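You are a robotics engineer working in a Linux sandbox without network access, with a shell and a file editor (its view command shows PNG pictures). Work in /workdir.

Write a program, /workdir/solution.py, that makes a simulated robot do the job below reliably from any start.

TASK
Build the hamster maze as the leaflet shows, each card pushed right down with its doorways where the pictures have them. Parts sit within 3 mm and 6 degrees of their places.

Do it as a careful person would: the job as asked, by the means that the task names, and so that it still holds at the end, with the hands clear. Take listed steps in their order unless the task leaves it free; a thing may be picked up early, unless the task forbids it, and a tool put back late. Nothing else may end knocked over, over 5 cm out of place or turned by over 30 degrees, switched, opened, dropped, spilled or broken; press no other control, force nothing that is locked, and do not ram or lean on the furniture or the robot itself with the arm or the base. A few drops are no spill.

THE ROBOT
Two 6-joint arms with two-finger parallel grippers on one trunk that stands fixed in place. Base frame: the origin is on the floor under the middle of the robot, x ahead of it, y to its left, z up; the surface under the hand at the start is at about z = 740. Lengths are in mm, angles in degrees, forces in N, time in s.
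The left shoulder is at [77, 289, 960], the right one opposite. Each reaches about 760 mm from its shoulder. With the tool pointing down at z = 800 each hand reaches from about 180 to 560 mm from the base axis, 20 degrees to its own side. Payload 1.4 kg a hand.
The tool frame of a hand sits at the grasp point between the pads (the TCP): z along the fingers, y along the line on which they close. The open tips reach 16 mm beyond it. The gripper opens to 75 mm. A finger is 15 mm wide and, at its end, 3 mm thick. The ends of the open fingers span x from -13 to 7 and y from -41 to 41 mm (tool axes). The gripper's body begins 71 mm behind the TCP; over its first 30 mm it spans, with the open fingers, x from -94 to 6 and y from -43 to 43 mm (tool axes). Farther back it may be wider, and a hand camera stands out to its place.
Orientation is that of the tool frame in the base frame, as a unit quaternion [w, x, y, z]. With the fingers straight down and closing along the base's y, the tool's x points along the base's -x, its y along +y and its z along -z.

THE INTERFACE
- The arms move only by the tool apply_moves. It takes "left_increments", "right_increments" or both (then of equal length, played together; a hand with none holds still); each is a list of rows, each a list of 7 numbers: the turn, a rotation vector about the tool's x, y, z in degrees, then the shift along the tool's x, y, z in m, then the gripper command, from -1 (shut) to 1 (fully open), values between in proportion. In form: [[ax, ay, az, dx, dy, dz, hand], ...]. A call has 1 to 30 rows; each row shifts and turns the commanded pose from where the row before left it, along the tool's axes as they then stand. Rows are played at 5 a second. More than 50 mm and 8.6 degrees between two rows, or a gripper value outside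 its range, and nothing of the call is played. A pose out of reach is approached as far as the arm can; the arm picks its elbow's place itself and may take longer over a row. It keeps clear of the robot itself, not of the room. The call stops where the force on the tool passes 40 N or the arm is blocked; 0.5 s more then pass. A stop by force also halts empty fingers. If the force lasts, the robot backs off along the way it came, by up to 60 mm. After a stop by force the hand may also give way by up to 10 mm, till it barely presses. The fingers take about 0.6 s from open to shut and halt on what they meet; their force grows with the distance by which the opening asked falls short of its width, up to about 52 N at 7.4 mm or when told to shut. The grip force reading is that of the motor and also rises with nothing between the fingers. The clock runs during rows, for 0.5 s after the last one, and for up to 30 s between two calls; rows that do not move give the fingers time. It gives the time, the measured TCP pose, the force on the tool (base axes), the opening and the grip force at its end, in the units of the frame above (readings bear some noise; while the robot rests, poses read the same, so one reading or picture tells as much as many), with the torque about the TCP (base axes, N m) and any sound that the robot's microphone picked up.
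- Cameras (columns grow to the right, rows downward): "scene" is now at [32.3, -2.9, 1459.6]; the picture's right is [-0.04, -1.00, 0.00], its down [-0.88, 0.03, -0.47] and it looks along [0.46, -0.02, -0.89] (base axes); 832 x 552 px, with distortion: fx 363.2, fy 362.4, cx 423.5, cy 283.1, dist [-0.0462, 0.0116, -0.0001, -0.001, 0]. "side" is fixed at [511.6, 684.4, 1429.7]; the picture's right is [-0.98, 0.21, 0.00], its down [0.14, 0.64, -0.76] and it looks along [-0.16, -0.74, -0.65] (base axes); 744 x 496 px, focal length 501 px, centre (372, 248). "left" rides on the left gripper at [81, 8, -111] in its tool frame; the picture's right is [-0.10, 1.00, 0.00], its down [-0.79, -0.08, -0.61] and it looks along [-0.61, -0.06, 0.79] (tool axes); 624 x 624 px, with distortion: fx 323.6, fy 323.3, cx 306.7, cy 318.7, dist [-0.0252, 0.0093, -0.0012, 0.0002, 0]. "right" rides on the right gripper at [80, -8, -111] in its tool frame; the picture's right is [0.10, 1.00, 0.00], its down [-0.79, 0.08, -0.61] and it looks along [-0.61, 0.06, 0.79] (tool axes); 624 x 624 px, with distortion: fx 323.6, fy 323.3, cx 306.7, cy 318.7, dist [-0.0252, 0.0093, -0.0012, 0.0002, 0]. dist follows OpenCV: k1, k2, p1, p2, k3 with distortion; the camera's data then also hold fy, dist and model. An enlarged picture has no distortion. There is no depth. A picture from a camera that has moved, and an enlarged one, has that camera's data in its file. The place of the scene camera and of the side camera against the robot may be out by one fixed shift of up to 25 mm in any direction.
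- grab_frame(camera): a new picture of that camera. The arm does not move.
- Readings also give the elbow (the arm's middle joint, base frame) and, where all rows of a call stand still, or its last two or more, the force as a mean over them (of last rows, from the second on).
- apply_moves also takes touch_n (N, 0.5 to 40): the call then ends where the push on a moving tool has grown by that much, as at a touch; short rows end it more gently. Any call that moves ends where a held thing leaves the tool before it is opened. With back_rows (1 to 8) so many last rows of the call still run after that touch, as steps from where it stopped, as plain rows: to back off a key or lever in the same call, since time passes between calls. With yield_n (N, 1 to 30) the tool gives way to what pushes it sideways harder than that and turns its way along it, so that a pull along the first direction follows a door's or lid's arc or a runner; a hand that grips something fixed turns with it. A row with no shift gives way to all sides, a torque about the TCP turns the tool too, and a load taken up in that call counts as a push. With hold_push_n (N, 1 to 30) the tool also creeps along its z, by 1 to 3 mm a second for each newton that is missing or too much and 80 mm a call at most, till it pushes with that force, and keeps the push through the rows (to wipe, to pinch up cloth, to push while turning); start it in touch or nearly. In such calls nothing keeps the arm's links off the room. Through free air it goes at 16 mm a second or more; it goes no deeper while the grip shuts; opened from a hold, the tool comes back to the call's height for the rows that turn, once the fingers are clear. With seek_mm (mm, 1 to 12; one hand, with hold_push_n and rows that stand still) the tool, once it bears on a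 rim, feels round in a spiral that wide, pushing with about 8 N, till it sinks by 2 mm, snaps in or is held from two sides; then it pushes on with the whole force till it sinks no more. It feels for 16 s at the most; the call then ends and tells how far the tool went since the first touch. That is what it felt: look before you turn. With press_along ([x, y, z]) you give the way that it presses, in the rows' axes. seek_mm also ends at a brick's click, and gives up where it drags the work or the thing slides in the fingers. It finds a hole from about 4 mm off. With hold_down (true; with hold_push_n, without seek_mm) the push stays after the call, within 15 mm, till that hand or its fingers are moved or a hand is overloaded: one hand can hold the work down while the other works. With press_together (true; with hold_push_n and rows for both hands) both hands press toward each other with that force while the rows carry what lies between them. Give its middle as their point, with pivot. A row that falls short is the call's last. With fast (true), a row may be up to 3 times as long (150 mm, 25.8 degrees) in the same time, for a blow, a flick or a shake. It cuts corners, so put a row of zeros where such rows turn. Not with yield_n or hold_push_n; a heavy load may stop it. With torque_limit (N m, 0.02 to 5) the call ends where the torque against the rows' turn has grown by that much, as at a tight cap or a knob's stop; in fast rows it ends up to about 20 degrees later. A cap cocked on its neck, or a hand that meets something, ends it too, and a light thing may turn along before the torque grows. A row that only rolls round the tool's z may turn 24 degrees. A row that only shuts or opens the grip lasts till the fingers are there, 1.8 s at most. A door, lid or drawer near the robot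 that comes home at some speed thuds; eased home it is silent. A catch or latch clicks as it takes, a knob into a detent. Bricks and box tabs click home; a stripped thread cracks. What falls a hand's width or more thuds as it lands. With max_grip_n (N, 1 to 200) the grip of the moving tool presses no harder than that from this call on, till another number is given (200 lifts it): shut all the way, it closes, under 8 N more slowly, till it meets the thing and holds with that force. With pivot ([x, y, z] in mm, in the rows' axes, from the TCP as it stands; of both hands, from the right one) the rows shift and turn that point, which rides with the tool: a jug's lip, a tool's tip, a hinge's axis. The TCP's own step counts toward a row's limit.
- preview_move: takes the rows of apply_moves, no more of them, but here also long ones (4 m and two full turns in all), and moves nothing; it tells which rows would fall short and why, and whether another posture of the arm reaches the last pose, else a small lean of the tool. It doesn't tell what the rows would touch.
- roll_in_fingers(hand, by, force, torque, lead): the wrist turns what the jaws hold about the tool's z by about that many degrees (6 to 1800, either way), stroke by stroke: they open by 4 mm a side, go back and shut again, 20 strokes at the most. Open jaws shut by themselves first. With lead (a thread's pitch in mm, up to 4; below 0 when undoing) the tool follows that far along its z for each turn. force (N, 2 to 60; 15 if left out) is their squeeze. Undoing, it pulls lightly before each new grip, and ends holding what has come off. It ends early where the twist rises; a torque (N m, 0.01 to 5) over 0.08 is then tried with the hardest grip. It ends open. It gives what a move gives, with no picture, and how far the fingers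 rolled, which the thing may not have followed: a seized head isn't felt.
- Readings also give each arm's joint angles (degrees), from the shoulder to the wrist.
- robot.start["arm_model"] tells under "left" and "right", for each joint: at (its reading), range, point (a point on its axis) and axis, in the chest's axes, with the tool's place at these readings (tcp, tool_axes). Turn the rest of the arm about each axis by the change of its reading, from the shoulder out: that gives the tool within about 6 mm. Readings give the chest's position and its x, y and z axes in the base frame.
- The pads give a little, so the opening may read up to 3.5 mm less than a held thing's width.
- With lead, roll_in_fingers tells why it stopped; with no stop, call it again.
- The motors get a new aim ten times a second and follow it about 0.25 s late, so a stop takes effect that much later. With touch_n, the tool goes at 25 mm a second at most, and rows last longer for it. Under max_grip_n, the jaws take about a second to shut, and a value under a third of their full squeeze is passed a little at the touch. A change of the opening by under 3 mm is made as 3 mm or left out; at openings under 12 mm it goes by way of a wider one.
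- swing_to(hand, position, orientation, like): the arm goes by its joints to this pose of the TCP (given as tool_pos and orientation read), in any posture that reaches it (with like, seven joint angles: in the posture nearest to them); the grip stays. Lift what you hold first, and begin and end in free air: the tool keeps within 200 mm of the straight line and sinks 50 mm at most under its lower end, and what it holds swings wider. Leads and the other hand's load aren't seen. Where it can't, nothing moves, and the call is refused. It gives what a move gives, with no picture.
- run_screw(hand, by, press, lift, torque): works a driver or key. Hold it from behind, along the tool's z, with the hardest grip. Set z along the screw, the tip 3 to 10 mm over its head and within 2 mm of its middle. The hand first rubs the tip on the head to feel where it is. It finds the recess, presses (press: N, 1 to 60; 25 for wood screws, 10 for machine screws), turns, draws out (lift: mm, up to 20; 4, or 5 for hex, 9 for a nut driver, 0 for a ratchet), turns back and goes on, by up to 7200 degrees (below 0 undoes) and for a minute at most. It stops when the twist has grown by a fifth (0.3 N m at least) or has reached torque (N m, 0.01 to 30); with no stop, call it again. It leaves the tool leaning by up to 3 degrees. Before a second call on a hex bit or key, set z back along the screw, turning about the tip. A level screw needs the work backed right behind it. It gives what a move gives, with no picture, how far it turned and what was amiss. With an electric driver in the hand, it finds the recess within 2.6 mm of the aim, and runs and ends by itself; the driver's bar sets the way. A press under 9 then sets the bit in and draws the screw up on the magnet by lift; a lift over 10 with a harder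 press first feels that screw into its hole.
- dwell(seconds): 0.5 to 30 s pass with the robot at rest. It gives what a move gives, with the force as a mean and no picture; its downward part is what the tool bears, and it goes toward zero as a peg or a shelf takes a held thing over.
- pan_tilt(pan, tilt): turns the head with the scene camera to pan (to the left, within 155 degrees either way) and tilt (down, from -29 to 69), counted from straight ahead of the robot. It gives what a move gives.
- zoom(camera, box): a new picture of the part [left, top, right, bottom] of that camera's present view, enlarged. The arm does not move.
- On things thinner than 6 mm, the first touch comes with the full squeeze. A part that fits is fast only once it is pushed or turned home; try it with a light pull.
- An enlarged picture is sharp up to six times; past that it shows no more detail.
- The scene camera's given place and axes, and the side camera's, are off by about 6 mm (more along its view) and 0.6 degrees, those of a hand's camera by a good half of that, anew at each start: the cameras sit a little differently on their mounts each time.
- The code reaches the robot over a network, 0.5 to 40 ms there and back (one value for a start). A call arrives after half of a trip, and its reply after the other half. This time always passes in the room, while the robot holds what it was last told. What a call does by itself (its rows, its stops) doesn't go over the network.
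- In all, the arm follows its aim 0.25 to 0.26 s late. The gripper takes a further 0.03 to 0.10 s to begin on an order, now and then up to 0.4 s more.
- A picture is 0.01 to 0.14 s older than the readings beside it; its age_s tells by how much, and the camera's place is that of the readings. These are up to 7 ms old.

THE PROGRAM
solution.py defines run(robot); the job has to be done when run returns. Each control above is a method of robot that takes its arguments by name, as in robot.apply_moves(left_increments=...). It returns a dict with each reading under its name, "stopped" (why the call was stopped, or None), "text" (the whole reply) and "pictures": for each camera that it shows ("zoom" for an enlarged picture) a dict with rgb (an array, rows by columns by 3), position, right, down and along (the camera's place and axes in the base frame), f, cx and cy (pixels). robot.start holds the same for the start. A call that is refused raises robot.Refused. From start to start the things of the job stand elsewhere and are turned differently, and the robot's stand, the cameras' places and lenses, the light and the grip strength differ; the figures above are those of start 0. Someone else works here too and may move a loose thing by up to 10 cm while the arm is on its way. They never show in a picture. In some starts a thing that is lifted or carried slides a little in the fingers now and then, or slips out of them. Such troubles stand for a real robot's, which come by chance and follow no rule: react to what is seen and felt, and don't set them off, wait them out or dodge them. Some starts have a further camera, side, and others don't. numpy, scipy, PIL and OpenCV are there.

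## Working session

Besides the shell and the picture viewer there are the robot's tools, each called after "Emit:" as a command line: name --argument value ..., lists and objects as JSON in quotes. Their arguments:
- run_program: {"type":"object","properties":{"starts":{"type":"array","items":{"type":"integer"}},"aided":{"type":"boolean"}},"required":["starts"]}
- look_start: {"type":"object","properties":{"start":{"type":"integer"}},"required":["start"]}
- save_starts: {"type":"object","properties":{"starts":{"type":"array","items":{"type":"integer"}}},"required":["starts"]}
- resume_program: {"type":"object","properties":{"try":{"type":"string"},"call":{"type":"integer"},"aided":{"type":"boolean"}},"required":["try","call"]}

Start 0 reads:
time_s: 0.0
left_tool_pos: [313.3, 114.5, 983.2]
left_orientation: [0.003, 0.005, 1.0, -0.007]
left_force: [1.0, 0.1, -0.7]
left_ft_torque: [-0.01, -0.05, 0.01]
left_gripper_width: 75.0
left_grip_force: 0.1
left_joint angles: [31.8, 16.7, 0.0, 84.7, 78.0, 89.5, 31.1]
left_elbow: [140.9, 250.2, 1212.9]
right_tool_pos: [299.1, -147.6, 982.8]
right_orientation: [0.003, -0.01, 1.0, 0.005]
right_force: [-1.7, 0.0, 0.1]
right_ft_torque: [0.01, 0.0, 0.04]
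right_gripper_width: 75.0
right_grip_force: 0.0
right_joint angles: [28.3, 10.3, 0.0, 92.7, 76.5, 89.7, 27.2]
right_elbow: [118.8, -268.0, 1220.0]
chest position: [0.1, -0.0, 960.1]
chest axes: [[1.0, 0.0004, 0.0], [-0.0004, 1.0, 0.0], [0.0, 0.0, 1.0]]
head pan, tilt: [-2.1, 62.3]
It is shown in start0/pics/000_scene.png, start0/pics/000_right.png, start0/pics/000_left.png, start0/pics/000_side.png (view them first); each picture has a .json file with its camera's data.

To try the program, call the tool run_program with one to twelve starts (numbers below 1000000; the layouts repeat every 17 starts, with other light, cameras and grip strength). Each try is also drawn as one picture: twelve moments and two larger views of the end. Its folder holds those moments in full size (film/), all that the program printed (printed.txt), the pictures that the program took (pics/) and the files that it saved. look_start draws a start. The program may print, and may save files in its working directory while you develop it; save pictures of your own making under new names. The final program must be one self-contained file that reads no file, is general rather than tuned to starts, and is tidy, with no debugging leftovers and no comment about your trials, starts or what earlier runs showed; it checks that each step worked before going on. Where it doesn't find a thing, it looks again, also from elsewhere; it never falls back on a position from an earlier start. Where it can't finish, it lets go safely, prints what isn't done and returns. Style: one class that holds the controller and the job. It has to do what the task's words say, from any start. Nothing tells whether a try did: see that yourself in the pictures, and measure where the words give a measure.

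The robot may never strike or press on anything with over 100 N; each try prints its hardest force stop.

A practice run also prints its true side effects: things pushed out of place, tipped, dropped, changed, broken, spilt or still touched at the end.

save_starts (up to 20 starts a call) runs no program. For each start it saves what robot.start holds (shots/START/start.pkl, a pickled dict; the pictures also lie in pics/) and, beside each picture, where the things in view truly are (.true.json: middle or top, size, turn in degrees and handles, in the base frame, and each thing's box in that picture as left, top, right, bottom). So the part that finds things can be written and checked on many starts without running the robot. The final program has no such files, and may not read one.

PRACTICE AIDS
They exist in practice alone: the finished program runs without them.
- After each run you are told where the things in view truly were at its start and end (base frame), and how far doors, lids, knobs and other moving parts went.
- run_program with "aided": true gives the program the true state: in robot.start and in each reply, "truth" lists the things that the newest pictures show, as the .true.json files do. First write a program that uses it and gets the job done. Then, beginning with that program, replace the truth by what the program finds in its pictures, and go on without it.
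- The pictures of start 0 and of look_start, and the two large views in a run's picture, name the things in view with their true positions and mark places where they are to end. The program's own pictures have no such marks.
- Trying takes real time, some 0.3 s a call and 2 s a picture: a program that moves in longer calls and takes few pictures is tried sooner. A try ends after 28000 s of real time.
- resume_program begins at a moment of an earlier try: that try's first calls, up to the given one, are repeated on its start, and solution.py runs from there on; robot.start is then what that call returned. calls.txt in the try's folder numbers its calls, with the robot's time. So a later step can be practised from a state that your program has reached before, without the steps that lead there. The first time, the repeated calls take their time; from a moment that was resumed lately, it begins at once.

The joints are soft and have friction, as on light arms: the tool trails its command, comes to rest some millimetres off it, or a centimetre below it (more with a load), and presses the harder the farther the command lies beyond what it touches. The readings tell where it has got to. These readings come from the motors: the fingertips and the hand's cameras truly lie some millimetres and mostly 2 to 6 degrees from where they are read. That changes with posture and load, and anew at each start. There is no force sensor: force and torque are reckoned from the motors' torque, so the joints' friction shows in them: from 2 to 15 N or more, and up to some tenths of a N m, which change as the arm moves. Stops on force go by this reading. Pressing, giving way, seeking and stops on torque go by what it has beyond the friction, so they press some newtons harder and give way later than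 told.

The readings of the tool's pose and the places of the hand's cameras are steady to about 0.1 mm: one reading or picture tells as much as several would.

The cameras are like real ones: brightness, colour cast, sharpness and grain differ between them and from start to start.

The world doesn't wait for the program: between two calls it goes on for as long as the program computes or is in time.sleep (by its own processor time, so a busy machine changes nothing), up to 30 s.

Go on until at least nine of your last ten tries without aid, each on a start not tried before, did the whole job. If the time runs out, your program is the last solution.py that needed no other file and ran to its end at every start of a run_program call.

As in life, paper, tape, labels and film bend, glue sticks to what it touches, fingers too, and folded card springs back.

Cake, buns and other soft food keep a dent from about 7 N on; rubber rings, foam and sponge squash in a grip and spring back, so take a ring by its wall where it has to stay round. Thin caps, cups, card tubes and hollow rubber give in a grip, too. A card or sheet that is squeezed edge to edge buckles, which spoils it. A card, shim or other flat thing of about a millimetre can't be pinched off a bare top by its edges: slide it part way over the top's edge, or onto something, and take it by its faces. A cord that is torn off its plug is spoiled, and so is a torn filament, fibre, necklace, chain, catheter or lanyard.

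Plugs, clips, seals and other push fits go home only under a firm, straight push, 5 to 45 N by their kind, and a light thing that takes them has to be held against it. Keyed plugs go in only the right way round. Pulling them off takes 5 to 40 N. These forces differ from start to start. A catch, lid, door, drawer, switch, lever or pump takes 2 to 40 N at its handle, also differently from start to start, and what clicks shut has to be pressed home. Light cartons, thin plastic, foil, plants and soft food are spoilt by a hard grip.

```bash
cd /workdir; ls -laR . | head -50; nproc; free -g; python3 -c "import cv2, numpy, scipy; print(cv2.__version__, numpy.__version__, scipy.__version__)"; for f in start0/pics/*.json; do echo $f; cat $f; echo; done
```

```text
.:
total 16
drwxr-xr-x  4 agent agent 4096 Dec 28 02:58 .
drwxr-xr-x 22 root  root  4096 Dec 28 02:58 ..
drwxr-xr-x  2 agent agent 4096 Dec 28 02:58 pics
drwxr-xr-x  3 agent agent 4096 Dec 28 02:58 start0

./pics:
total 8
drwxr-xr-x 2 agent agent 4096 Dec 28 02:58 .
drwxr-xr-x 4 agent agent 4096 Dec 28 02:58 ..

./start0:
total 12
drwxr-xr-x 3 agent agent 4096 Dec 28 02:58 .
drwxr-xr-x 4 agent agent 4096 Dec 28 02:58 ..
drwxr-xr-x 2 agent agent 4096 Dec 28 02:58 pics

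./start0/pics:
total 2124
drwxr-xr-x 2 agent agent   4096 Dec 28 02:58 .
drwxr-xr-x 3 agent agent   4096 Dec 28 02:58 ..
-rw-r--r-- 1 agent agent    276 Jan  1  1970 000_left.json
-rw-r--r-- 1 agent agent 475587 Jan  1  1970 000_left.png
-rw-r--r-- 1 agent agent    274 Jan  1  1970 000_right.json
-rw-r--r-- 1 agent agent 465343 Jan  1  1970 000_right.png
-rw-r--r-- 1 agent agent    273 Jan  1  1970 000_scene.json
-rw-r--r-- 1 agent agent 572851 Jan  1  1970 000_scene.png
-rw-r--r-- 1 agent agent    196 Jan  1  1970 000_side.json
-rw-r--r-- 1 agent agent 628431 Jan  1  1970 000_side.png
2
               total        used        free      shared  buff/cache   available
Mem:               3           0           3           0           0           3
Swap:              0           0           0
4.12.0 2.3.5 1.16.1
start0/pics/000_left.json
{"position": [232.4, 124.1, 1093.6], "right": [0.1092, 0.9939, -0.015], "down": [0.7823, -0.0766, 0.6181], "along": [0.6133, -0.0792, -0.7859], "f": 323.6, "cx": 306.7, "cy": 318.7, "fy": 323.3, "dist": [-0.0252, 0.0093, -0.0012, 0.0002, 0], "model": "radial", "age_s": 0.033}
start0/pics/000_right.json
{"position": [218.7, -158.3, 1093.6], "right": [-0.1153, 0.9933, 0.0073], "down": [0.781, 0.0861, 0.6186], "along": [0.6139, 0.077, -0.7856], "f": 323.6, "cx": 306.7, "cy": 318.7, "fy": 323.3, "dist": [-0.0252, 0.0093, -0.0012, 0.0002, 0], "model": "radial", "age_s": 0.034}
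start0/pics/000_scene.json
{"position": [32.3, -2.9, 1459.6], "right": [-0.0368, -0.9993, 0.0], "down": [-0.8846, 0.0326, -0.4652], "along": [0.4649, -0.0171, -0.8852], "f": 363.2, "cx": 423.5, "cy": 283.1, "fy": 362.4, "dist": [-0.0462, 0.0116, -0.0001, -0.001, 0], "model": "radial", "age_s": 0.04}
start0/pics/000_side.json
{"position": [511.6, 684.4, 1429.7], "right": [-0.9779, 0.2089, 0.0], "down": [0.1361, 0.6372, -0.7586], "along": [-0.1585, -0.7418, -0.6516], "f": 500.8, "cx": 372.0, "cy": 248.0, "age_s": 0.039}
```

View /workdir/start0/pics/000_scene.png

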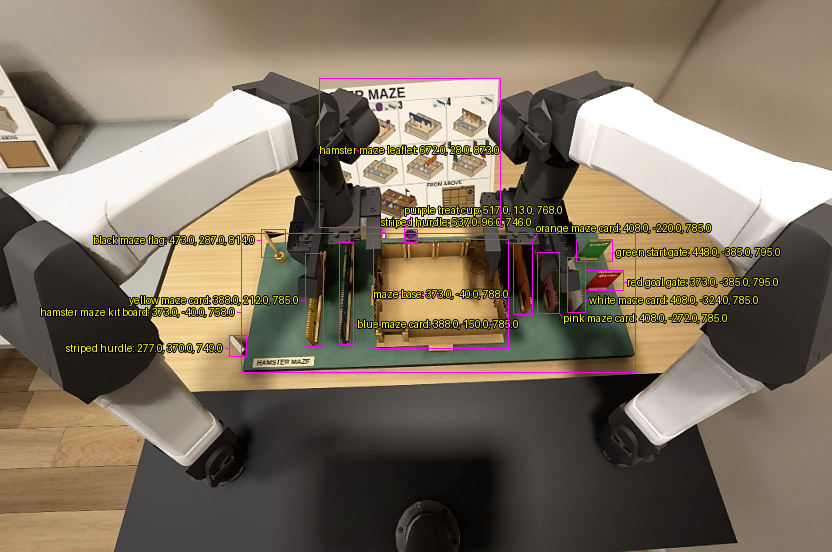

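View /workdir/start0/pics/000_right.png

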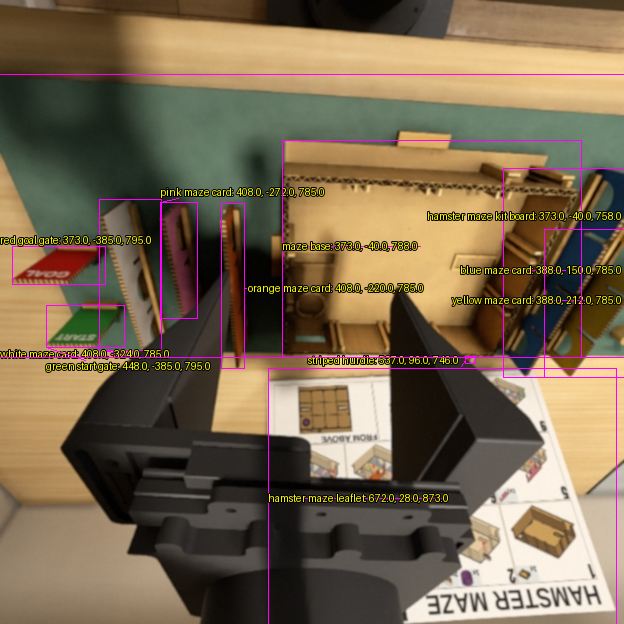

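View /workdir/start0/pics/000_left.png

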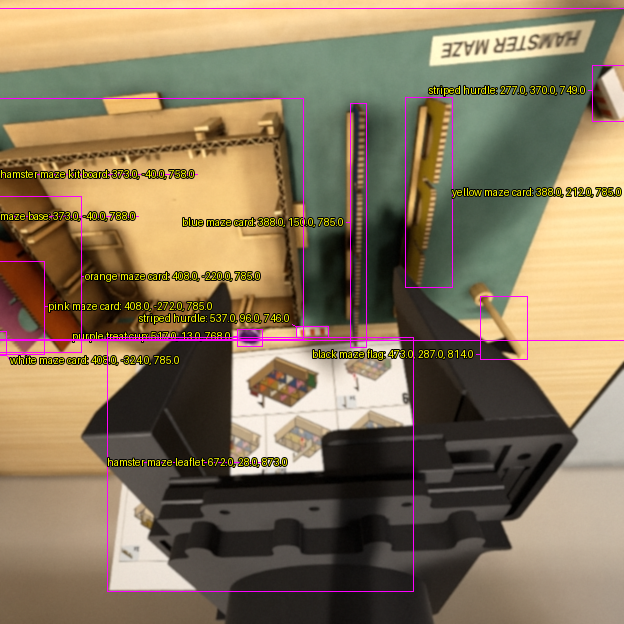

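View /workdir/start0/pics/000_side.png

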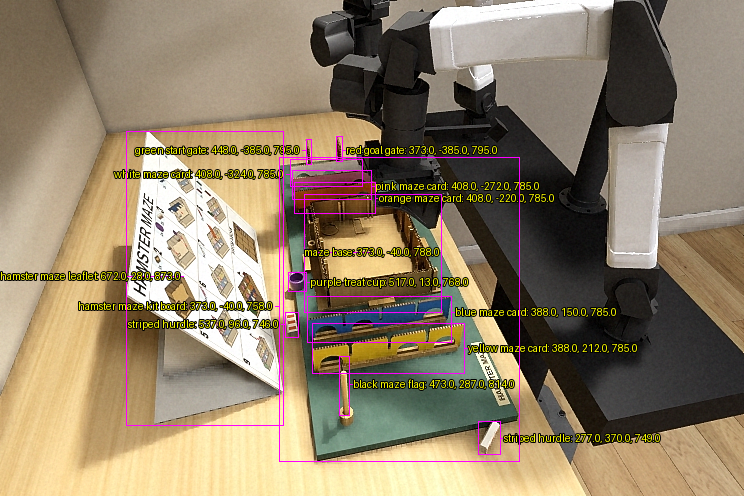

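Emit:
save_starts --starts '[0,1,2,3,4,5,6,7,8,9,10,11,12,13,14,15,16]'

```text
shots/0: start.pkl, pics/000_scene.true.json, pics/000_right.true.json, pics/000_left.true.json, pics/000_side.true.json
shots/1: start.pkl, pics/000_scene.true.json, pics/000_right.true.json, pics/000_left.true.json, pics/000_side.true.json
shots/2: start.pkl, pics/000_scene.true.json, pics/000_right.true.json, pics/000_left.true.json, pics/000_side.true.json
shots/3: start.pkl, pics/000_scene.true.json, pics/000_right.true.json, pics/000_left.true.json, pics/000_side.true.json
shots/4: start.pkl, pics/000_scene.true.json, pics/000_right.true.json, pics/000_left.true.json, pics/000_side.true.json
shots/5: start.pkl, pics/000_scene.true.json, pics/000_right.true.json, pics/000_left.true.json, pics/000_side.true.json
shots/6: start.pkl, pics/000_scene.true.json, pics/000_right.true.json, pics/000_left.true.json, pics/000_side.true.json
shots/7: start.pkl, pics/000_scene.true.json, pics/000_right.true.json, pics/000_left.true.json, pics/000_side.true.json
shots/8: start.pkl, pics/000_scene.true.json, pics/000_right.true.json, pics/000_left.true.json, pics/000_side.true.json
shots/9: start.pkl, pics/000_scene.true.json, pics/000_right.true.json, pics/000_left.true.json, pics/000_side.true.json
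shots/10: start.pkl, pics/000_scene.true.json, pics/000_right.true.json, pics/000_left.true.json, pics/000_side.true.json
shots/11: start.pkl, pics/000_scene.true.json, pics/000_right.true.json, pics/000_left.true.json, pics/000_side.true.json
shots/12: start.pkl, pics/000_scene.true.json, pics/000_right.true.json, pics/000_left.true.json, pics/000_side.true.json
shots/13: start.pkl, pics/000_scene.true.json, pics/000_right.true.json, pics/000_left.true.json, pics/000_side.true.json
shots/14: start.pkl, pics/000_scene.true.json, pics/000_right.true.json, pics/000_left.true.json, pics/000_side.true.json
shots/15: start.pkl, pics/000_scene.true.json, pics/000_right.true.json, pics/000_left.true.json, pics/000_side.true.json
shots/16: start.pkl, pics/000_scene.true.json, pics/000_right.true.json, pics/000_left.true.json, pics/000_side.true.json
```

```bash
cd /workdir; ls shots/0 shots/0/pics; cat shots/0/pics/000_scene.true.json; python3 -c "
import pickle
d=pickle.load(open('shots/0/start.pkl','rb'))
for k,v in d.items():
    if k=='pictures':
        for c,p in v.items(): print(c,{a:(b if a!='rgb' else b.shape) for a,b in p.items()})
    else: print(k,':',v)
"
```

```text
shots/0:
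pics
start.pkl

shots/0/pics:
000_left.json
000_left.png
000_left.true.json
000_right.json
000_right.png
000_right.true.json
000_scene.json
000_scene.png
000_scene.true.json
000_side.json
000_side.png
000_side.true.json
{"time_s": 0.0, "things": [{"name": "striped hurdle", "centre": [537.0, 96.0, 746.0], "size": [44.0, 12.0, 18.0], "yaw": 92.0, "tilt": 90, "foot_top_z": [740.0, 752.0], "box": [381, 232, 385, 239]}, {"name": "striped hurdle", "centre": [277.0, 370.0, 749.0], "size": [44.0, 12.0, 18.0], "yaw": 44.0, "tilt": 0, "foot_top_z": [740.0, 758.0], "box": [229, 335, 246, 356]}, {"name": "purple treat cup", "centre": [517.0, 13.0, 768.0], "size": [31.0, 31.0, 22.0], "yaw": -5.0, "tilt": 0, "foot_top_z": [757.0, 779.0], "box": [404, 229, 417, 242]}, {"name": "blue maze card", "centre": [388.0, 150.0, 785.0], "size": [242.0, 4.0, 56.0], "yaw": 0.0, "tilt": 0, "foot_top_z": [757.0, 813.0], "box": [339, 242, 353, 344]}, {"name": "yellow maze card", "centre": [388.0, 212.0, 785.0], "size": [242.0, 4.0, 56.0], "yaw": 0.0, "tilt": 0, "foot_top_z": [757.0, 813.0], "box": [305, 253, 323, 346]}, {"name": "pink maze card", "centre": [408.0, -272.0, 785.0], "size": [180.0, 4.0, 56.0], "yaw": 0.0, "tilt": 0, "foot_top_z": [757.0, 813.0], "box": [537, 252, 559, 313]}, {"name": "white maze card", "centre": [408.0, -324.0, 785.0], "size": [180.0, 4.0, 56.0], "yaw": 0.0, "tilt": 0, "foot_top_z": [757.0, 813.0], "box": [567, 257, 585, 312]}, {"name": "orange maze card", "centre": [408.0, -220.0, 785.0], "size": [180.0, 4.0, 56.0], "yaw": 0.0, "tilt": 0, "foot_top_z": [757.0, 813.0], "box": [513, 243, 532, 314]}, {"name": "green start gate", "centre": [448.0, -385.0, 795.0], "size": [48.0, 4.0, 76.0], "yaw": -90.0, "tilt": 0, "foot_top_z": [757.0, 833.0], "box": [576, 239, 612, 261]},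 {"name": "red goal gate", "centre": [373.0, -385.0, 795.0], "size": [48.0, 4.0, 76.0], "yaw": -90.0, "tilt": 0, "foot_top_z": [757.0, 833.0], "box": [585, 270, 623, 290]}, {"name": "black maze flag", "centre": [473.0, 287.0, 814.0], "size": [44.0, 8.0, 115.0], "yaw": -90.0, "tilt": 0, "foot_top_z": [757.0, 872.0], "box": [261, 229, 285, 257]}, {"name": "maze base", "centre": [373.0, -40.0, 788.0], "size": [254.0, 228.0, 62.0], "yaw": -90.0, "tilt": 0, "foot_top_z": [757.0, 819.0], "box": [373, 239, 508, 348]}, {"name": "hamster maze kit board", "centre": [373.0, -40.0, 758.0], "size": [780.0, 300.0, 37.0], "yaw": -90.0, "tilt": 0, "foot_top_z": [740.0, 777.0], "box": [241, 233, 635, 372]}, {"name": "hamster maze leaflet", "centre": [672.0, 28.0, 873.0], "size": [420.0, 193.0, 265.0], "yaw": -86.0, "tilt": 0, "foot_top_z": [740.0, 1005.0], "box": [319, 78, 500, 227]}]}stopped : None
text : time_s: 0.0
left_tool_pos: [313.3, 114.5, 983.2]
left_orientation: [0.003, 0.005, 1.0, -0.007]
left_force: [1.0, 0.1, -0.7]
left_ft_torque: [-0.01, -0.05, 0.01]
left_gripper_width: 75.0
left_grip_force: 0.1
left_joint angles: [31.8, 16.7, 0.0, 84.7, 78.0, 89.5, 31.1]
left_elbow: [140.9, 250.2, 1212.9]
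right_tool_pos: [299.1, -147.6, 982.8]
right_orientation: [0.003, -0.01, 1.0, 0.005]
right_force: [-1.7, 0.0, 0.1]
right_ft_torque: [0.01, 0.0, 0.04]
right_gripper_width: 75.0
right_grip_force: 0.0
right_joint angles: [28.3, 10.3, 0.0, 92.7, 76.5, 89.7, 27.2]
right_elbow: [118.8, -268.0, 1220.0]
chest position: [0.1, -0.0, 960.1]
chest axes: [[1.0, 0.0004, 0.0], [-0.0004, 1.0, 0.0], [0.0, 0.0, 1.0]]
head pan, tilt: [-2.1, 62.3]
time_s : 0.0
left_tool_pos : [313.3, 114.5, 983.2]
left_orientation : [0.003, 0.005, 1.0, -0.007]
left_force : [1.0, 0.1, -0.7]
left_ft_torque : [-0.01, -0.05, 0.01]
left_gripper_width : 75.0
left_grip_force : 0.1
left_joint angles : [31.8, 16.7, 0.0, 84.7, 78.0, 89.5, 31.1]
left_elbow : [140.9, 250.2, 1212.9]
right_tool_pos : [299.1, -147.6, 982.8]
right_orientation : [0.003, -0.01, 1.0, 0.005]
right_force : [-1.7, 0.0, 0.1]
right_ft_torque : [0.01, 0.0, 0.04]
right_gripper_width : 75.0
right_grip_force : 0.0
right_joint angles : [28.3, 10.3, 0.0, 92.7, 76.5, 89.7, 27.2]
right_elbow : [118.8, -268.0, 1220.0]
chest position : [0.1, -0.0, 960.1]
chest axes : [[1.0, 0.0004, 0.0], [-0.0004, 1.0, 0.0], [0.0, 0.0, 1.0]]
head pan, tilt : [-2.1, 62.3]
scene {'position': array([  32.3,   -2.9, 1459.6]), 'right': array([-0.0368, -0.9993,  0.    ]), 'down': array([-0.8846,  0.0326, -0.4652]), 'along': array([ 0.4649, -0.0171, -0.8852]), 'f': 363.2, 'cx': 423.5, 'cy': 283.1, 'fy': 362.4, 'dist': array([-0.0462,  0.0116, -0.0001, -0.001 ,  0.    ]), 'model': 'radial', 'age_s': 0.04, 'rgb': (552, 832, 3)}
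right {'position': array([ 218.7, -158.3, 1093.6]), 'right': array([-0.1153,  0.9933,  0.0073]), 'down': array([0.781 , 0.0861, 0.6186]), 'along': array([ 0.6139,  0.077 , -0.7856]), 'f': 323.6, 'cx': 306.7, 'cy': 318.7, 'fy': 323.3, 'dist': array([-0.0252,  0.0093, -0.0012,  0.0002,  0.    ]), 'model': 'radial', 'age_s': 0.034, 'rgb': (624, 624, 3)}
left {'position': array([ 232.4,  124.1, 1093.6]), 'right': array([ 0.1092,  0.9939, -0.015 ]), 'down': array([ 0.7823, -0.0766,  0.6181]), 'along': array([ 0.6133, -0.0792, -0.7859]), 'f': 323.6, 'cx': 306.7, 'cy': 318.7, 'fy': 323.3, 'dist': array([-0.0252,  0.0093, -0.0012,  0.0002,  0.    ]), 'model': 'radial', 'age_s': 0.033, 'rgb': (624, 624, 3)}
side {'position': array([ 511.6,  684.4, 1429.7]), 'right': array([-0.9779,  0.2089,  0.    ]), 'down': array([ 0.1361,  0.6372, -0.7586]), 'along': array([-0.1585, -0.7418, -0.6516]), 'f': 500.8, 'cx': 372.0, 'cy': 248.0, 'age_s': 0.039, 'rgb': (496, 744, 3)}
arm_model : {'left': {'at': [31.77, 16.65, 0.0, 84.66, 77.96, 89.45, 31.12], 'range': [[-148.0, 173.0], [-88.0, 118.0], [0.0, 0.0], [2.0, 175.0], [-88.0, 88.0], [2.0, 178.0], [-118.0, 118.0]], 'point': [[60.0, 300.0, -40.9], [77.0, 289.4, 0.0], [77.0, 289.4, 0.0], [141.3, 249.6, 252.9], [355.6, 116.9, 263.7], [390.0, 95.7, 190.2], [356.6, 115.9, 154.4]], 'axis': [[0.0, 0.0, -1.0], [0.5265, 0.8502, 0.0], [0.0, 0.0, 0.0], [0.5265, 0.8502, 0.0], [0.5265, 0.8502, 0.0], [0.8501, -0.5265, 0.0127], [-0.0058, 0.0149, 0.9999]], 'slides': [False, False, False, False, False, False, False], 'tcp': [313.3, 114.5, 23.2], 'tool_axes': [[-0.9999, 0.0114, -0.0059], [0.0114, 0.9998, -0.0148], [0.0058, -0.0149, -0.9999]]}, 'right': {'at': [28.27, 10.29, 0.0, 92.66, 76.46, 89.75, 27.22], 'range': [[-148.0, 173.0], [-88.0, 118.0], [0.0, 0.0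], [2.0, 175.0], [-88.0, 88.0], [2.0, 178.0], [-118.0, 118.0]], 'point': [[60.0, -300.0, -40.9], [77.6, -290.5, 0.0], [77.6, -290.5, 0.0], [119.1, -268.2, 259.8], [341.3, -148.7, 263.3], [376.7, -129.6, 189.7], [342.2, -148.0, 154.0]], 'axis': [[0.0, 0.0, 1.0], [-0.4737, 0.8807, 0.0], [0.0, 0.0, 0.0], [-0.4737, 0.8807, 0.0], [-0.4737, 0.8807, 0.0], [-0.8806, -0.4737, -0.0102], [0.0069, 0.0087, -0.9999]], 'slides': [False, False, False, False, False, False, False], 'tcp': [299.1, -147.7, 22.7], 'tool_axes': [[-0.9998, -0.0184, -0.0071], [-0.0184, 0.9998, 0.0086], [0.0069, 0.0087, -0.9999]]}}
```

```bash
cd /workdir; cat > tab.py <<'E'
import json,glob,pickle,sys
for s in range(17):
    th={}
    allt=[]
    for c in ['scene','side','left','right']:
        try: d=json.load(open(f'shots/{s}/pics/000_{c}.true.json'))
        except: continue
        for t in d['things']:
            k=(t['name'],tuple(t['centre']))
            th[k]=t
    print('start',s)
    for k in sorted(th):
        t=th[k]
        print('   %-24s'%t['name'],t['centre'],t['size'],t['yaw'],t['tilt'],t['foot_top_z'],{a:b for a,b in t.items() if a not in('name','centre','size','yaw','tilt','foot_top_z','box')})
E
python3 tab.py
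```

```text
start 0
   black maze flag          [473.0, 287.0, 814.0] [44.0, 8.0, 115.0] -90.0 0 [757.0, 872.0] {}
   blue maze card           [388.0, 150.0, 785.0] [242.0, 4.0, 56.0] 0.0 0 [757.0, 813.0] {}
   green start gate         [448.0, -385.0, 795.0] [48.0, 4.0, 76.0] -90.0 0 [757.0, 833.0] {}
   hamster maze kit board   [373.0, -40.0, 758.0] [780.0, 300.0, 37.0] -90.0 0 [740.0, 777.0] {}
   hamster maze leaflet     [672.0, 28.0, 873.0] [420.0, 193.0, 265.0] -86.0 0 [740.0, 1005.0] {}
   maze base                [373.0, -40.0, 788.0] [254.0, 228.0, 62.0] -90.0 0 [757.0, 819.0] {}
   orange maze card         [408.0, -220.0, 785.0] [180.0, 4.0, 56.0] 0.0 0 [757.0, 813.0] {}
   pink maze card           [408.0, -272.0, 785.0] [180.0, 4.0, 56.0] 0.0 0 [757.0, 813.0] {}
   purple treat cup         [517.0, 13.0, 768.0] [31.0, 31.0, 22.0] -5.0 0 [757.0, 779.0] {}
   red goal gate            [373.0, -385.0, 795.0] [48.0, 4.0, 76.0] -90.0 0 [757.0, 833.0] {}
   striped hurdle           [277.0, 370.0, 749.0] [44.0, 12.0, 18.0] 44.0 0 [740.0, 758.0] {}
   striped hurdle           [537.0, 96.0, 746.0] [44.0, 12.0, 18.0] 92.0 90 [740.0, 752.0] {}
   white maze card          [408.0, -324.0, 785.0] [180.0, 4.0, 56.0] 0.0 0 [757.0, 813.0] {}
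   yellow maze card         [388.0, 212.0, 785.0] [242.0, 4.0, 56.0] 0.0 0 [757.0, 813.0] {}
start 1
   black maze flag          [473.0, 386.0, 814.0] [44.0, 8.0, 115.0] -90.0 1 [757.0, 872.0] {}
   blue maze card           [388.0, 250.0, 785.0] [242.0, 4.0, 56.0] 0.0 0 [757.0, 813.0] {}
   green start gate         [448.0, -285.0, 795.0] [48.0, 4.0, 76.0] -90.0 0 [757.0, 833.0] {}
   hamster maze kit board   [373.0, 60.0, 758.0] [780.0, 300.0, 37.0] -90.0 0 [740.0, 777.0] {}
   maze base                [373.0, 60.0, 788.0] [254.0, 228.0, 62.0] -90.0 0 [757.0, 819.0] {}
   orange maze card         [408.0, -120.0, 785.0] [180.0, 4.0, 56.0] 0.0 0 [757.0, 813.0] {}
   pink maze card           [408.0, -172.0, 785.0] [180.0, 4.0, 56.0] 0.0 0 [757.0, 813.0] {}
   purple treat cup         [424.0, 406.0, 768.0] [31.0, 31.0, 22.0] 125.0 0 [757.0, 779.0] {}
   red goal gate            [373.0, -285.0, 795.0] [48.0, 4.0, 76.0] -90.0 0 [757.0, 833.0] {}
   striped hurdle           [361.0, 447.0, 766.0] [44.0, 12.0, 18.0] -127.0 0 [757.0, 775.0] {}
   striped hurdle           [499.0, 442.0, 766.0] [44.0, 12.0, 18.0] 37.0 0 [757.0, 775.0] {}
   white maze card          [408.0, -224.0, 785.0] [180.0, 4.0, 56.0] 0.0 0 [757.0, 813.0] {}
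   yellow maze card         [388.0, 312.0, 785.0] [242.0, 4.0, 56.0] 0.0 0 [757.0, 813.0] {}
start 2
   black maze flag          [573.0, 337.0, 814.0] [44.0, 8.0, 115.0] -90.0 0 [757.0, 872.0] {}
   blue maze card           [488.0, 200.0, 785.0] [242.0, 4.0, 56.0] 0.0 0 [757.0, 813.0] {}
   green start gate         [548.0, -335.0, 795.0] [48.0, 4.0, 76.0] -90.0 0 [757.0, 833.0] {}
   hamster maze kit board   [473.0, 10.0, 758.0] [780.0, 300.0, 37.0] -90.0 0 [740.0, 777.0] {}
   maze base                [473.0, 10.0, 788.0] [254.0, 228.0, 62.0] -90.0 0 [757.0, 819.0] {}
   orange maze card         [508.0, -170.0, 785.0] [180.0, 4.0, 56.0] 0.0 0 [757.0, 813.0] {}
   pink maze card           [508.0, -222.0, 785.0] [180.0, 4.0, 56.0] 0.0 0 [757.0, 813.0] {}
   purple treat cup         [481.0, 395.0, 768.0] [31.0, 31.0, 22.0] 69.0 0 [757.0, 779.0] {}
   red goal gate            [473.0, -335.0, 795.0] [48.0, 4.0, 76.0] -90.0 0 [757.0, 833.0] {}
   striped hurdle           [315.0, 241.0, 762.0] [44.0, 12.0, 18.0] 17.0 46 [739.0, 784.0] {}
   striped hurdle           [541.0, 393.0, 766.0] [44.0, 12.0, 18.0] -129.0 0 [757.0, 775.0] {}
   white maze card          [508.0, -274.0, 785.0] [180.0, 4.0, 56.0] 0.0 0 [757.0, 813.0] {}
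   yellow maze card         [488.0, 262.0, 785.0] [242.0, 4.0, 56.0] 0.0 0 [757.0, 813.0] {}
start 3
   black maze flag          [523.0, 337.0, 814.0] [44.0, 8.0, 115.0] -90.0 0 [757.0, 872.0] {}
   blue maze card           [438.0, 200.0, 785.0] [242.0, 4.0, 56.0] 0.0 0 [757.0, 813.0] {}
   green start gate         [498.0, -335.0, 795.0] [48.0, 4.0, 76.0] -90.0 0 [757.0, 833.0] {}
   orange maze card         [458.0, -170.0, 785.0] [180.0, 4.0, 56.0] 0.0 0 [757.0, 813.0] {}
   pink maze card           [458.0, -222.0, 785.0] [180.0, 4.0, 56.0] 0.0 0 [757.0, 813.0] {}
   purple treat cup         [374.0, 418.0, 751.0] [31.0, 31.0, 22.0] 50.0 0 [740.0, 762.0] {}
   red goal gate            [423.0, -335.0, 795.0] [48.0, 4.0, 76.0] -90.0 0 [757.0, 833.0] {}
   striped hurdle           [283.0, 306.0, 766.0] [44.0, 12.0, 18.0] -61.0 0 [757.0, 775.0] {}
   striped hurdle           [413.0, 229.0, 766.0] [44.0, 12.0, 18.0] -27.0 0 [757.0, 775.0] {}
   white maze card          [458.0, -274.0, 785.0] [180.0, 4.0, 56.0] 0.0 0 [757.0, 813.0] {}
   yellow maze card         [438.0, 262.0, 785.0] [242.0, 4.0, 56.0] 0.0 0 [757.0, 813.0] {}
start 4
   black maze flag          [473.0, 286.0, 814.0] [44.0, 8.0, 115.0] -90.0 1 [757.0, 872.0] {}
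   blue maze card           [388.0, 150.0, 785.0] [242.0, 4.0, 56.0] 0.0 0 [757.0, 813.0] {}
   green start gate         [448.0, -385.0, 795.0] [48.0, 4.0, 76.0] -90.0 0 [757.0, 833.0] {}
   hamster maze kit board   [373.0, -40.0, 758.0] [780.0, 300.0, 37.0] -90.0 0 [740.0, 777.0] {}
   hamster maze leaflet     [655.0, 40.0, 873.0] [420.0, 193.0, 265.0] -93.0 0 [740.0, 1005.0] {}
   maze base                [373.0, -40.0, 788.0] [254.0, 228.0, 62.0] -90.0 0 [757.0, 819.0] {}
   orange maze card         [408.0, -220.0, 785.0] [180.0, 4.0, 56.0] 0.0 0 [757.0, 813.0] {}
   pink maze card           [408.0, -272.0, 785.0] [180.0, 4.0, 56.0] 0.0 0 [757.0, 813.0] {}
   purple treat cup         [372.0, 273.0, 768.0] [31.0, 31.0, 22.0] 89.0 0 [757.0, 779.0] {}
   red goal gate            [373.0, -385.0, 795.0] [48.0, 4.0, 76.0] -90.0 0 [757.0, 833.0] {}
   striped hurdle           [275.0, 342.0, 766.0] [44.0, 12.0, 18.0] 81.0 0 [757.0, 775.0] {}
   striped hurdle           [416.0, 337.0, 766.0] [44.0, 12.0, 18.0] -152.0 0 [757.0, 775.0] {}
   white maze card          [408.0, -324.0, 785.0] [180.0, 4.0, 56.0] 0.0 0 [757.0, 813.0] {}
   yellow maze card         [388.0, 212.0, 785.0] [242.0, 4.0, 56.0] 0.0 0 [757.0, 813.0] {}
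start 5
   black maze flag          [573.0, 387.0, 814.0] [44.0, 8.0, 115.0] -90.0 0 [757.0, 872.0] {}
   blue maze card           [488.0, 250.0, 785.0] [242.0, 4.0, 56.0] 0.0 0 [757.0, 813.0] {}
   green start gate         [548.0, -285.0, 795.0] [48.0, 4.0, 76.0] -90.0 0 [757.0, 833.0] {}
   orange maze card         [508.0, -120.0, 785.0] [180.0, 4.0, 56.0] 0.0 0 [757.0, 813.0] {}
   pink maze card           [508.0, -172.0, 785.0] [180.0, 4.0, 56.0] 0.0 0 [757.0, 813.0] {}
   purple treat cup         [561.0, 470.0, 751.0] [31.0, 31.0, 22.0] -175.0 0 [740.0, 762.0] {}
   red goal gate            [473.0, -285.0, 795.0] [48.0, 4.0, 76.0] -90.0 0 [757.0, 833.0] {}
   striped hurdle           [426.0, 378.0, 766.0] [44.0, 12.0, 18.0] -172.0 0 [757.0, 775.0] {}
   striped hurdle           [635.0, 414.0, 746.0] [44.0, 12.0, 18.0] 89.0 90 [740.0, 752.0] {}
   white maze card          [508.0, -224.0, 785.0] [180.0, 4.0, 56.0] 0.0 0 [757.0, 813.0] {}
   yellow maze card         [488.0, 312.0, 785.0] [242.0, 4.0, 56.0] 0.0 0 [757.0, 813.0] {}
start 6
   black maze flag          [573.0, 437.0, 814.0] [44.0, 8.0, 115.0] -90.0 0 [757.0, 872.0] {}
   blue maze card           [488.0, 300.0, 785.0] [242.0, 4.0, 56.0] 0.0 0 [757.0, 813.0] {}
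   green start gate         [548.0, -235.0, 795.0] [48.0, 4.0, 76.0] -90.0 0 [757.0, 833.0] {}
   orange maze card         [508.0, -70.0, 785.0] [180.0, 4.0, 56.0] 0.0 0 [757.0, 813.0] {}
   pink maze card           [508.0, -122.0, 785.0] [180.0, 4.0, 56.0] 0.0 0 [757.0, 813.0] {}
   purple treat cup         [300.0, 469.0, 755.0] [31.0, 31.0, 22.0] 88.0 88 [735.0, 776.0] {}
   red goal gate            [473.0, -235.0, 795.0] [48.0, 4.0, 76.0] -90.0 0 [757.0, 833.0] {}
   striped hurdle           [455.0, 425.0, 766.0] [44.0, 12.0, 18.0] -56.0 0 [757.0, 775.0] {}
   striped hurdle           [492.0, 491.0, 766.0] [44.0, 12.0, 18.0] 157.0 0 [757.0, 775.0] {}
   white maze card          [508.0, -174.0, 785.0] [180.0, 4.0, 56.0] 0.0 0 [757.0, 813.0] {}
   yellow maze card         [488.0, 362.0, 785.0] [242.0, 4.0, 56.0] 0.0 0 [757.0, 813.0] {}
start 7
   black maze flag          [523.0, 337.0, 814.0] [44.0, 8.0, 115.0] -90.0 0 [757.0, 872.0] {}
   blue maze card           [438.0, 200.0, 785.0] [242.0, 4.0, 56.0] 0.0 0 [757.0, 813.0] {}
   green start gate         [498.0, -335.0, 795.0] [48.0, 4.0, 76.0] -90.0 0 [757.0, 833.0] {}
   hamster maze kit board   [423.0, 10.0, 758.0] [780.0, 300.0, 37.0] -90.0 0 [740.0, 777.0] {}
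   maze base                [423.0, 10.0, 788.0] [254.0, 228.0, 62.0] -90.0 0 [757.0, 819.0] {}
   orange maze card         [458.0, -170.0, 785.0] [180.0, 4.0, 56.0] 0.0 0 [757.0, 813.0] {}
   pink maze card           [458.0, -222.0, 785.0] [180.0, 4.0, 56.0] 0.0 0 [757.0, 813.0] {}
   purple treat cup         [457.0, 429.0, 755.0] [31.0, 31.0, 22.0] -5.0 88 [733.0, 777.0] {}
   red goal gate            [423.0, -335.0, 795.0] [48.0, 4.0, 76.0] -90.0 0 [757.0, 833.0] {}
   striped hurdle           [259.0, 38.0, 746.0] [44.0, 12.0, 18.0] 104.0 90 [740.0, 752.0] {}
   striped hurdle           [331.0, 346.0, 766.0] [44.0, 12.0, 18.0] -107.0 0 [757.0, 775.0] {}
   white maze card          [458.0, -274.0, 785.0] [180.0, 4.0, 56.0] 0.0 0 [757.0, 813.0] {}
   yellow maze card         [438.0, 262.0, 785.0] [242.0, 4.0, 56.0] 0.0 0 [757.0, 813.0] {}
start 8
   black maze flag          [473.0, 387.0, 814.0] [44.0, 8.0, 115.0] -90.0 0 [757.0, 872.0] {}
   blue maze card           [388.0, 250.0, 785.0] [242.0, 4.0, 56.0] 0.0 0 [757.0, 813.0] {}
   green start gate         [448.0, -285.0, 795.0] [48.0, 4.0, 76.0] -90.0 0 [757.0, 833.0] {}
   hamster maze kit board   [373.0, 60.0, 758.0] [780.0, 300.0, 37.0] -90.0 0 [740.0, 777.0] {}
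   maze base                [373.0, 60.0, 788.0] [254.0, 228.0, 62.0] -90.0 0 [757.0, 819.0] {}
   orange maze card         [408.0, -120.0, 785.0] [180.0, 4.0, 56.0] 0.0 0 [757.0, 813.0] {}
   pink maze card           [408.0, -172.0, 785.0] [180.0, 4.0, 56.0] 0.0 0 [757.0, 813.0] {}
   purple treat cup         [206.0, 304.0, 755.0] [31.0, 31.0, 22.0] -91.0 88 [736.0, 773.0] {}
   red goal gate            [373.0, -285.0, 795.0] [48.0, 4.0, 76.0] -90.0 0 [757.0, 833.0] {}
   striped hurdle           [205.0, 143.0, 746.0] [44.0, 12.0, 18.0] 64.0 90 [740.0, 752.0] {}
   striped hurdle           [391.0, 406.0, 766.0] [44.0, 12.0, 18.0] -109.0 0 [757.0, 775.0] {}
   white maze card          [408.0, -224.0, 785.0] [180.0, 4.0, 56.0] 0.0 0 [757.0, 813.0] {}
   yellow maze card         [388.0, 312.0, 785.0] [242.0, 4.0, 56.0] 0.0 0 [757.0, 813.0] {}
start 9
   black maze flag          [623.0, 287.0, 814.0] [44.0, 8.0, 115.0] -90.0 0 [757.0, 872.0] {}
   blue maze card           [538.0, 150.0, 785.0] [242.0, 4.0, 56.0] 0.0 0 [757.0, 813.0] {}
   green start gate         [598.0, -385.0, 795.0] [48.0, 4.0, 76.0] -90.0 0 [757.0, 833.0] {}
   orange maze card         [558.0, -220.0, 785.0] [180.0, 4.0, 56.0] 0.0 0 [757.0, 813.0] {}
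   pink maze card           [558.0, -272.0, 785.0] [180.0, 4.0, 56.0] 0.0 0 [757.0, 813.0] {}
   purple treat cup         [495.0, 374.0, 751.0] [31.0, 31.0, 22.0] 180.0 0 [740.0, 762.0] {}
   red goal gate            [523.0, -385.0, 795.0] [48.0, 4.0, 76.0] -90.0 0 [757.0, 833.0] {}
   striped hurdle           [461.0, 237.0, 766.0] [44.0, 12.0, 18.0] 175.0 0 [757.0, 775.0] {}
   striped hurdle           [646.0, 127.0, 766.0] [44.0, 12.0, 18.0] 180.0 0 [757.0, 775.0] {}
   white maze card          [558.0, -324.0, 785.0] [180.0, 4.0, 56.0] 0.0 0 [757.0, 813.0] {}
   yellow maze card         [538.0, 212.0, 785.0] [242.0, 4.0, 56.0] 0.0 0 [757.0, 813.0] {}
start 10
   black maze flag          [473.0, 436.0, 814.0] [44.0, 8.0, 115.0] -90.0 1 [757.0, 872.0] {}
   blue maze card           [388.0, 300.0, 785.0] [242.0, 4.0, 56.0] 0.0 0 [757.0, 813.0] {}
   green start gate         [448.0, -235.0, 795.0] [48.0, 4.0, 76.0] -90.0 0 [757.0, 833.0] {}
   hamster maze kit board   [373.0, 110.0, 758.0] [780.0, 300.0, 37.0] -90.0 0 [740.0, 777.0] {}
   maze base                [373.0, 110.0, 788.0] [254.0, 228.0, 62.0] -90.0 0 [757.0, 819.0] {}
   orange maze card         [408.0, -70.0, 785.0] [180.0, 4.0, 56.0] 0.0 0 [757.0, 813.0] {}
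   pink maze card           [408.0, -122.0, 785.0] [180.0, 4.0, 56.0] 0.0 0 [757.0, 813.0] {}
   purple treat cup         [208.0, 423.0, 751.0] [31.0, 31.0, 22.0] 103.0 0 [740.0, 762.0] {}
   red goal gate            [373.0, -235.0, 795.0] [48.0, 4.0, 76.0] -90.0 0 [757.0, 833.0] {}
   striped hurdle           [226.0, 480.0, 766.0] [44.0, 12.0, 18.0] 140.0 0 [757.0, 775.0] {}
   striped hurdle           [491.0, 527.0, 749.0] [44.0, 12.0, 18.0] -158.0 180 [740.0, 758.0] {}
   white maze card          [408.0, -174.0, 785.0] [180.0, 4.0, 56.0] 0.0 0 [757.0, 813.0] {}
   yellow maze card         [388.0, 362.0, 785.0] [242.0, 4.0, 56.0] 0.0 0 [757.0, 813.0] {}
start 11
   black maze flag          [573.0, 287.0, 814.0] [44.0, 8.0, 115.0] -90.0 0 [757.0, 872.0] {}
   blue maze card           [488.0, 150.0, 785.0] [242.0, 4.0, 56.0] 0.0 0 [757.0, 813.0] {}
   green start gate         [548.0, -385.0, 795.0] [48.0, 4.0, 76.0] -90.0 0 [757.0, 833.0] {}
   orange maze card         [508.0, -220.0, 785.0] [180.0, 4.0, 56.0] 0.0 0 [757.0, 813.0] {}
   pink maze card           [508.0, -272.0, 785.0] [180.0, 4.0, 56.0] 0.0 0 [757.0, 813.0] {}
   purple treat cup         [298.0, 57.0, 755.0] [31.0, 31.0, 22.0] 86.0 88 [733.0, 777.0] {}
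   red goal gate            [473.0, -385.0, 795.0] [48.0, 4.0, 76.0] -90.0 0 [757.0, 833.0] {}
   striped hurdle           [338.0, 326.0, 766.0] [44.0, 12.0, 18.0] 120.0 0 [757.0, 775.0] {}
   striped hurdle           [390.0, 333.0, 766.0] [44.0, 12.0, 18.0] 47.0 0 [757.0, 775.0] {}
   white maze card          [508.0, -324.0, 785.0] [180.0, 4.0, 56.0] 0.0 0 [757.0, 813.0] {}
   yellow maze card         [488.0, 212.0, 785.0] [242.0, 4.0, 56.0] 0.0 0 [757.0, 813.0] {}
start 12
   black maze flag          [473.0, 487.0, 814.0] [44.0, 8.0, 115.0] -90.0 0 [757.0, 872.0] {}
   blue maze card           [388.0, 350.0, 785.0] [242.0, 4.0, 56.0] 0.0 0 [757.0, 813.0] {}
   green start gate         [448.0, -185.0, 795.0] [48.0, 4.0, 76.0] -90.0 0 [757.0, 833.0] {}
   hamster maze kit board   [373.0, 160.0, 758.0] [780.0, 300.0, 37.0] -90.0 0 [740.0, 777.0] {}
   hamster maze leaflet     [666.0, 169.0, 873.0] [420.0, 193.0, 265.0] -84.0 0 [740.0, 1005.0] {}
   maze base                [373.0, 160.0, 788.0] [254.0, 228.0, 62.0] -90.0 0 [757.0, 819.0] {}
   orange maze card         [408.0, -20.0, 785.0] [180.0, 4.0, 56.0] 0.0 0 [757.0, 813.0] {}
   pink maze card           [408.0, -72.0, 785.0] [180.0, 4.0, 56.0] 0.0 0 [757.0, 813.0] {}
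   purple treat cup         [236.0, 567.0, 755.0] [31.0, 31.0, 22.0] 2.0 88 [734.0, 777.0] {}
   red goal gate            [373.0, -185.0, 795.0] [48.0, 4.0, 76.0] -90.0 0 [757.0, 833.0] {}
   striped hurdle           [225.0, 449.0, 766.0] [44.0, 12.0, 18.0] 103.0 0 [757.0, 775.0] {}
   striped hurdle           [377.0, 564.0, 746.0] [44.0, 12.0, 18.0] 9.0 90 [740.0, 752.0] {}
   white maze card          [408.0, -124.0, 785.0] [180.0, 4.0, 56.0] 0.0 0 [757.0, 813.0] {}
   yellow maze card         [388.0, 412.0, 785.0] [242.0, 4.0, 56.0] 0.0 0 [757.0, 813.0] {}
start 13
   black maze flag          [523.0, 387.0, 814.0] [44.0, 8.0, 115.0] -90.0 1 [757.0, 872.0] {}
   blue maze card           [438.0, 250.0, 785.0] [242.0, 4.0, 56.0] 0.0 0 [757.0, 813.0] {}
   green start gate         [498.0, -285.0, 795.0] [48.0, 4.0, 76.0] -90.0 0 [757.0, 833.0] {}
   orange maze card         [458.0, -120.0, 785.0] [180.0, 4.0, 56.0] 0.0 0 [757.0, 813.0] {}
   pink maze card           [458.0, -172.0, 785.0] [180.0, 4.0, 56.0] 0.0 0 [757.0, 813.0] {}
   purple treat cup         [406.0, 421.0, 768.0] [31.0, 31.0, 22.0] -103.0 0 [757.0, 779.0] {}
   red goal gate            [423.0, -285.0, 795.0] [48.0, 4.0, 76.0] -90.0 0 [757.0, 833.0] {}
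   striped hurdle           [275.0, 299.0, 766.0] [44.0, 12.0, 18.0] -56.0 0 [757.0, 775.0] {}
   striped hurdle           [369.0, 470.0, 749.0] [44.0, 12.0, 18.0] -35.0 0 [740.0, 758.0] {}
   white maze card          [458.0, -224.0, 785.0] [180.0, 4.0, 56.0] 0.0 0 [757.0, 813.0] {}
   yellow maze card         [438.0, 312.0, 785.0] [242.0, 4.0, 56.0] 0.0 0 [757.0, 813.0] {}
start 14
   black maze flag          [523.0, 437.0, 814.0] [44.0, 8.0, 115.0] -90.0 0 [757.0, 872.0] {}
   blue maze card           [438.0, 300.0, 785.0] [242.0, 4.0, 56.0] 0.0 0 [757.0, 813.0] {}
   green start gate         [498.0, -235.0, 795.0] [48.0, 4.0, 76.0] -90.0 0 [757.0, 833.0] {}
   hamster maze kit board   [423.0, 110.0, 758.0] [780.0, 300.0, 37.0] -90.0 0 [740.0, 777.0] {}
   maze base                [423.0, 110.0, 788.0] [254.0, 228.0, 62.0] -90.0 0 [757.0, 819.0] {}
   orange maze card         [458.0, -70.0, 785.0] [180.0, 4.0, 56.0] 0.0 0 [757.0, 813.0] {}
   pink maze card           [458.0, -122.0, 785.0] [180.0, 4.0, 56.0] 0.0 0 [757.0, 813.0] {}
   purple treat cup         [482.0, 519.0, 751.0] [31.0, 31.0, 22.0] -179.0 0 [740.0, 762.0] {}
   red goal gate            [423.0, -235.0, 795.0] [48.0, 4.0, 76.0] -90.0 0 [757.0, 833.0] {}
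   striped hurdle           [289.0, 284.0, 766.0] [44.0, 12.0, 18.0] -112.0 0 [757.0, 775.0] {}
   striped hurdle           [358.0, 427.0, 766.0] [44.0, 12.0, 18.0] -61.0 0 [757.0, 775.0] {}
   white maze card          [458.0, -174.0, 785.0] [180.0, 4.0, 56.0] 0.0 0 [757.0, 813.0] {}
   yellow maze card         [438.0, 362.0, 785.0] [242.0, 4.0, 56.0] 0.0 0 [757.0, 813.0] {}
start 15
   black maze flag          [523.0, 487.0, 814.0] [44.0, 8.0, 115.0] -90.0 0 [757.0, 872.0] {}
   blue maze card           [438.0, 350.0, 785.0] [242.0, 4.0, 56.0] 0.0 0 [757.0, 813.0] {}
   green start gate         [498.0, -185.0, 795.0] [48.0, 4.0, 76.0] -90.0 0 [757.0, 833.0] {}
   hamster maze kit board   [423.0, 160.0, 758.0] [780.0, 300.0, 37.0] -90.0 0 [740.0, 777.0] {}
   maze base                [423.0, 160.0, 788.0] [254.0, 228.0, 62.0] -90.0 0 [757.0, 819.0] {}
   orange maze card         [458.0, -20.0, 785.0] [180.0, 4.0, 56.0] 0.0 0 [757.0, 813.0] {}
   pink maze card           [458.0, -72.0, 785.0] [180.0, 4.0, 56.0] 0.0 0 [757.0, 813.0] {}
   purple treat cup         [346.0, 470.0, 768.0] [31.0, 31.0, 22.0] -33.0 0 [757.0, 779.0] {}
   red goal gate            [423.0, -185.0, 795.0] [48.0, 4.0, 76.0] -90.0 0 [757.0, 833.0] {}
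   striped hurdle           [345.0, 540.0, 766.0] [44.0, 12.0, 18.0] -5.0 0 [757.0, 775.0] {}
   striped hurdle           [491.0, 527.0, 766.0] [44.0, 12.0, 18.0] -106.0 0 [757.0, 775.0] {}
   white maze card          [458.0, -124.0, 785.0] [180.0, 4.0, 56.0] 0.0 0 [757.0, 813.0] {}
   yellow maze card         [438.0, 412.0, 785.0] [242.0, 4.0, 56.0] 0.0 0 [757.0, 813.0] {}
start 16
   black maze flag          [523.0, 487.0, 814.0] [44.0, 8.0, 115.0] -90.0 0 [757.0, 872.0] {}
   blue maze card           [438.0, 350.0, 785.0] [242.0, 4.0, 56.0] 0.0 0 [757.0, 813.0] {}
   green start gate         [498.0, -185.0, 795.0] [48.0, 4.0, 76.0] -90.0 0 [757.0, 833.0] {}
   hamster maze kit board   [423.0, 160.0, 758.0] [780.0, 300.0, 37.0] -90.0 0 [740.0, 777.0] {}
   maze base                [423.0, 160.0, 788.0] [254.0, 228.0, 62.0] -90.0 0 [757.0, 819.0] {}
   orange maze card         [458.0, -20.0, 785.0] [180.0, 4.0, 56.0] 0.0 0 [757.0, 813.0] {}
   pink maze card           [458.0, -72.0, 785.0] [180.0, 4.0, 56.0] 0.0 0 [757.0, 813.0] {}
   purple treat cup         [270.0, 570.0, 751.0] [31.0, 31.0, 22.0] -45.0 0 [740.0, 762.0] {}
   red goal gate            [423.0, -185.0, 795.0] [48.0, 4.0, 76.0] -90.0 0 [757.0, 833.0] {}
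   striped hurdle           [413.0, 516.0, 766.0] [44.0, 12.0, 18.0] 137.0 0 [757.0, 775.0] {}
   striped hurdle           [471.0, 317.0, 766.0] [44.0, 12.0, 18.0] -171.0 0 [757.0, 775.0] {}
   white maze card          [458.0, -124.0, 785.0] [180.0, 4.0, 56.0] 0.0 0 [757.0, 813.0] {}
   yellow maze card         [438.0, 412.0, 785.0] [242.0, 4.0, 56.0] 0.0 0 [757.0, 813.0] {}
```

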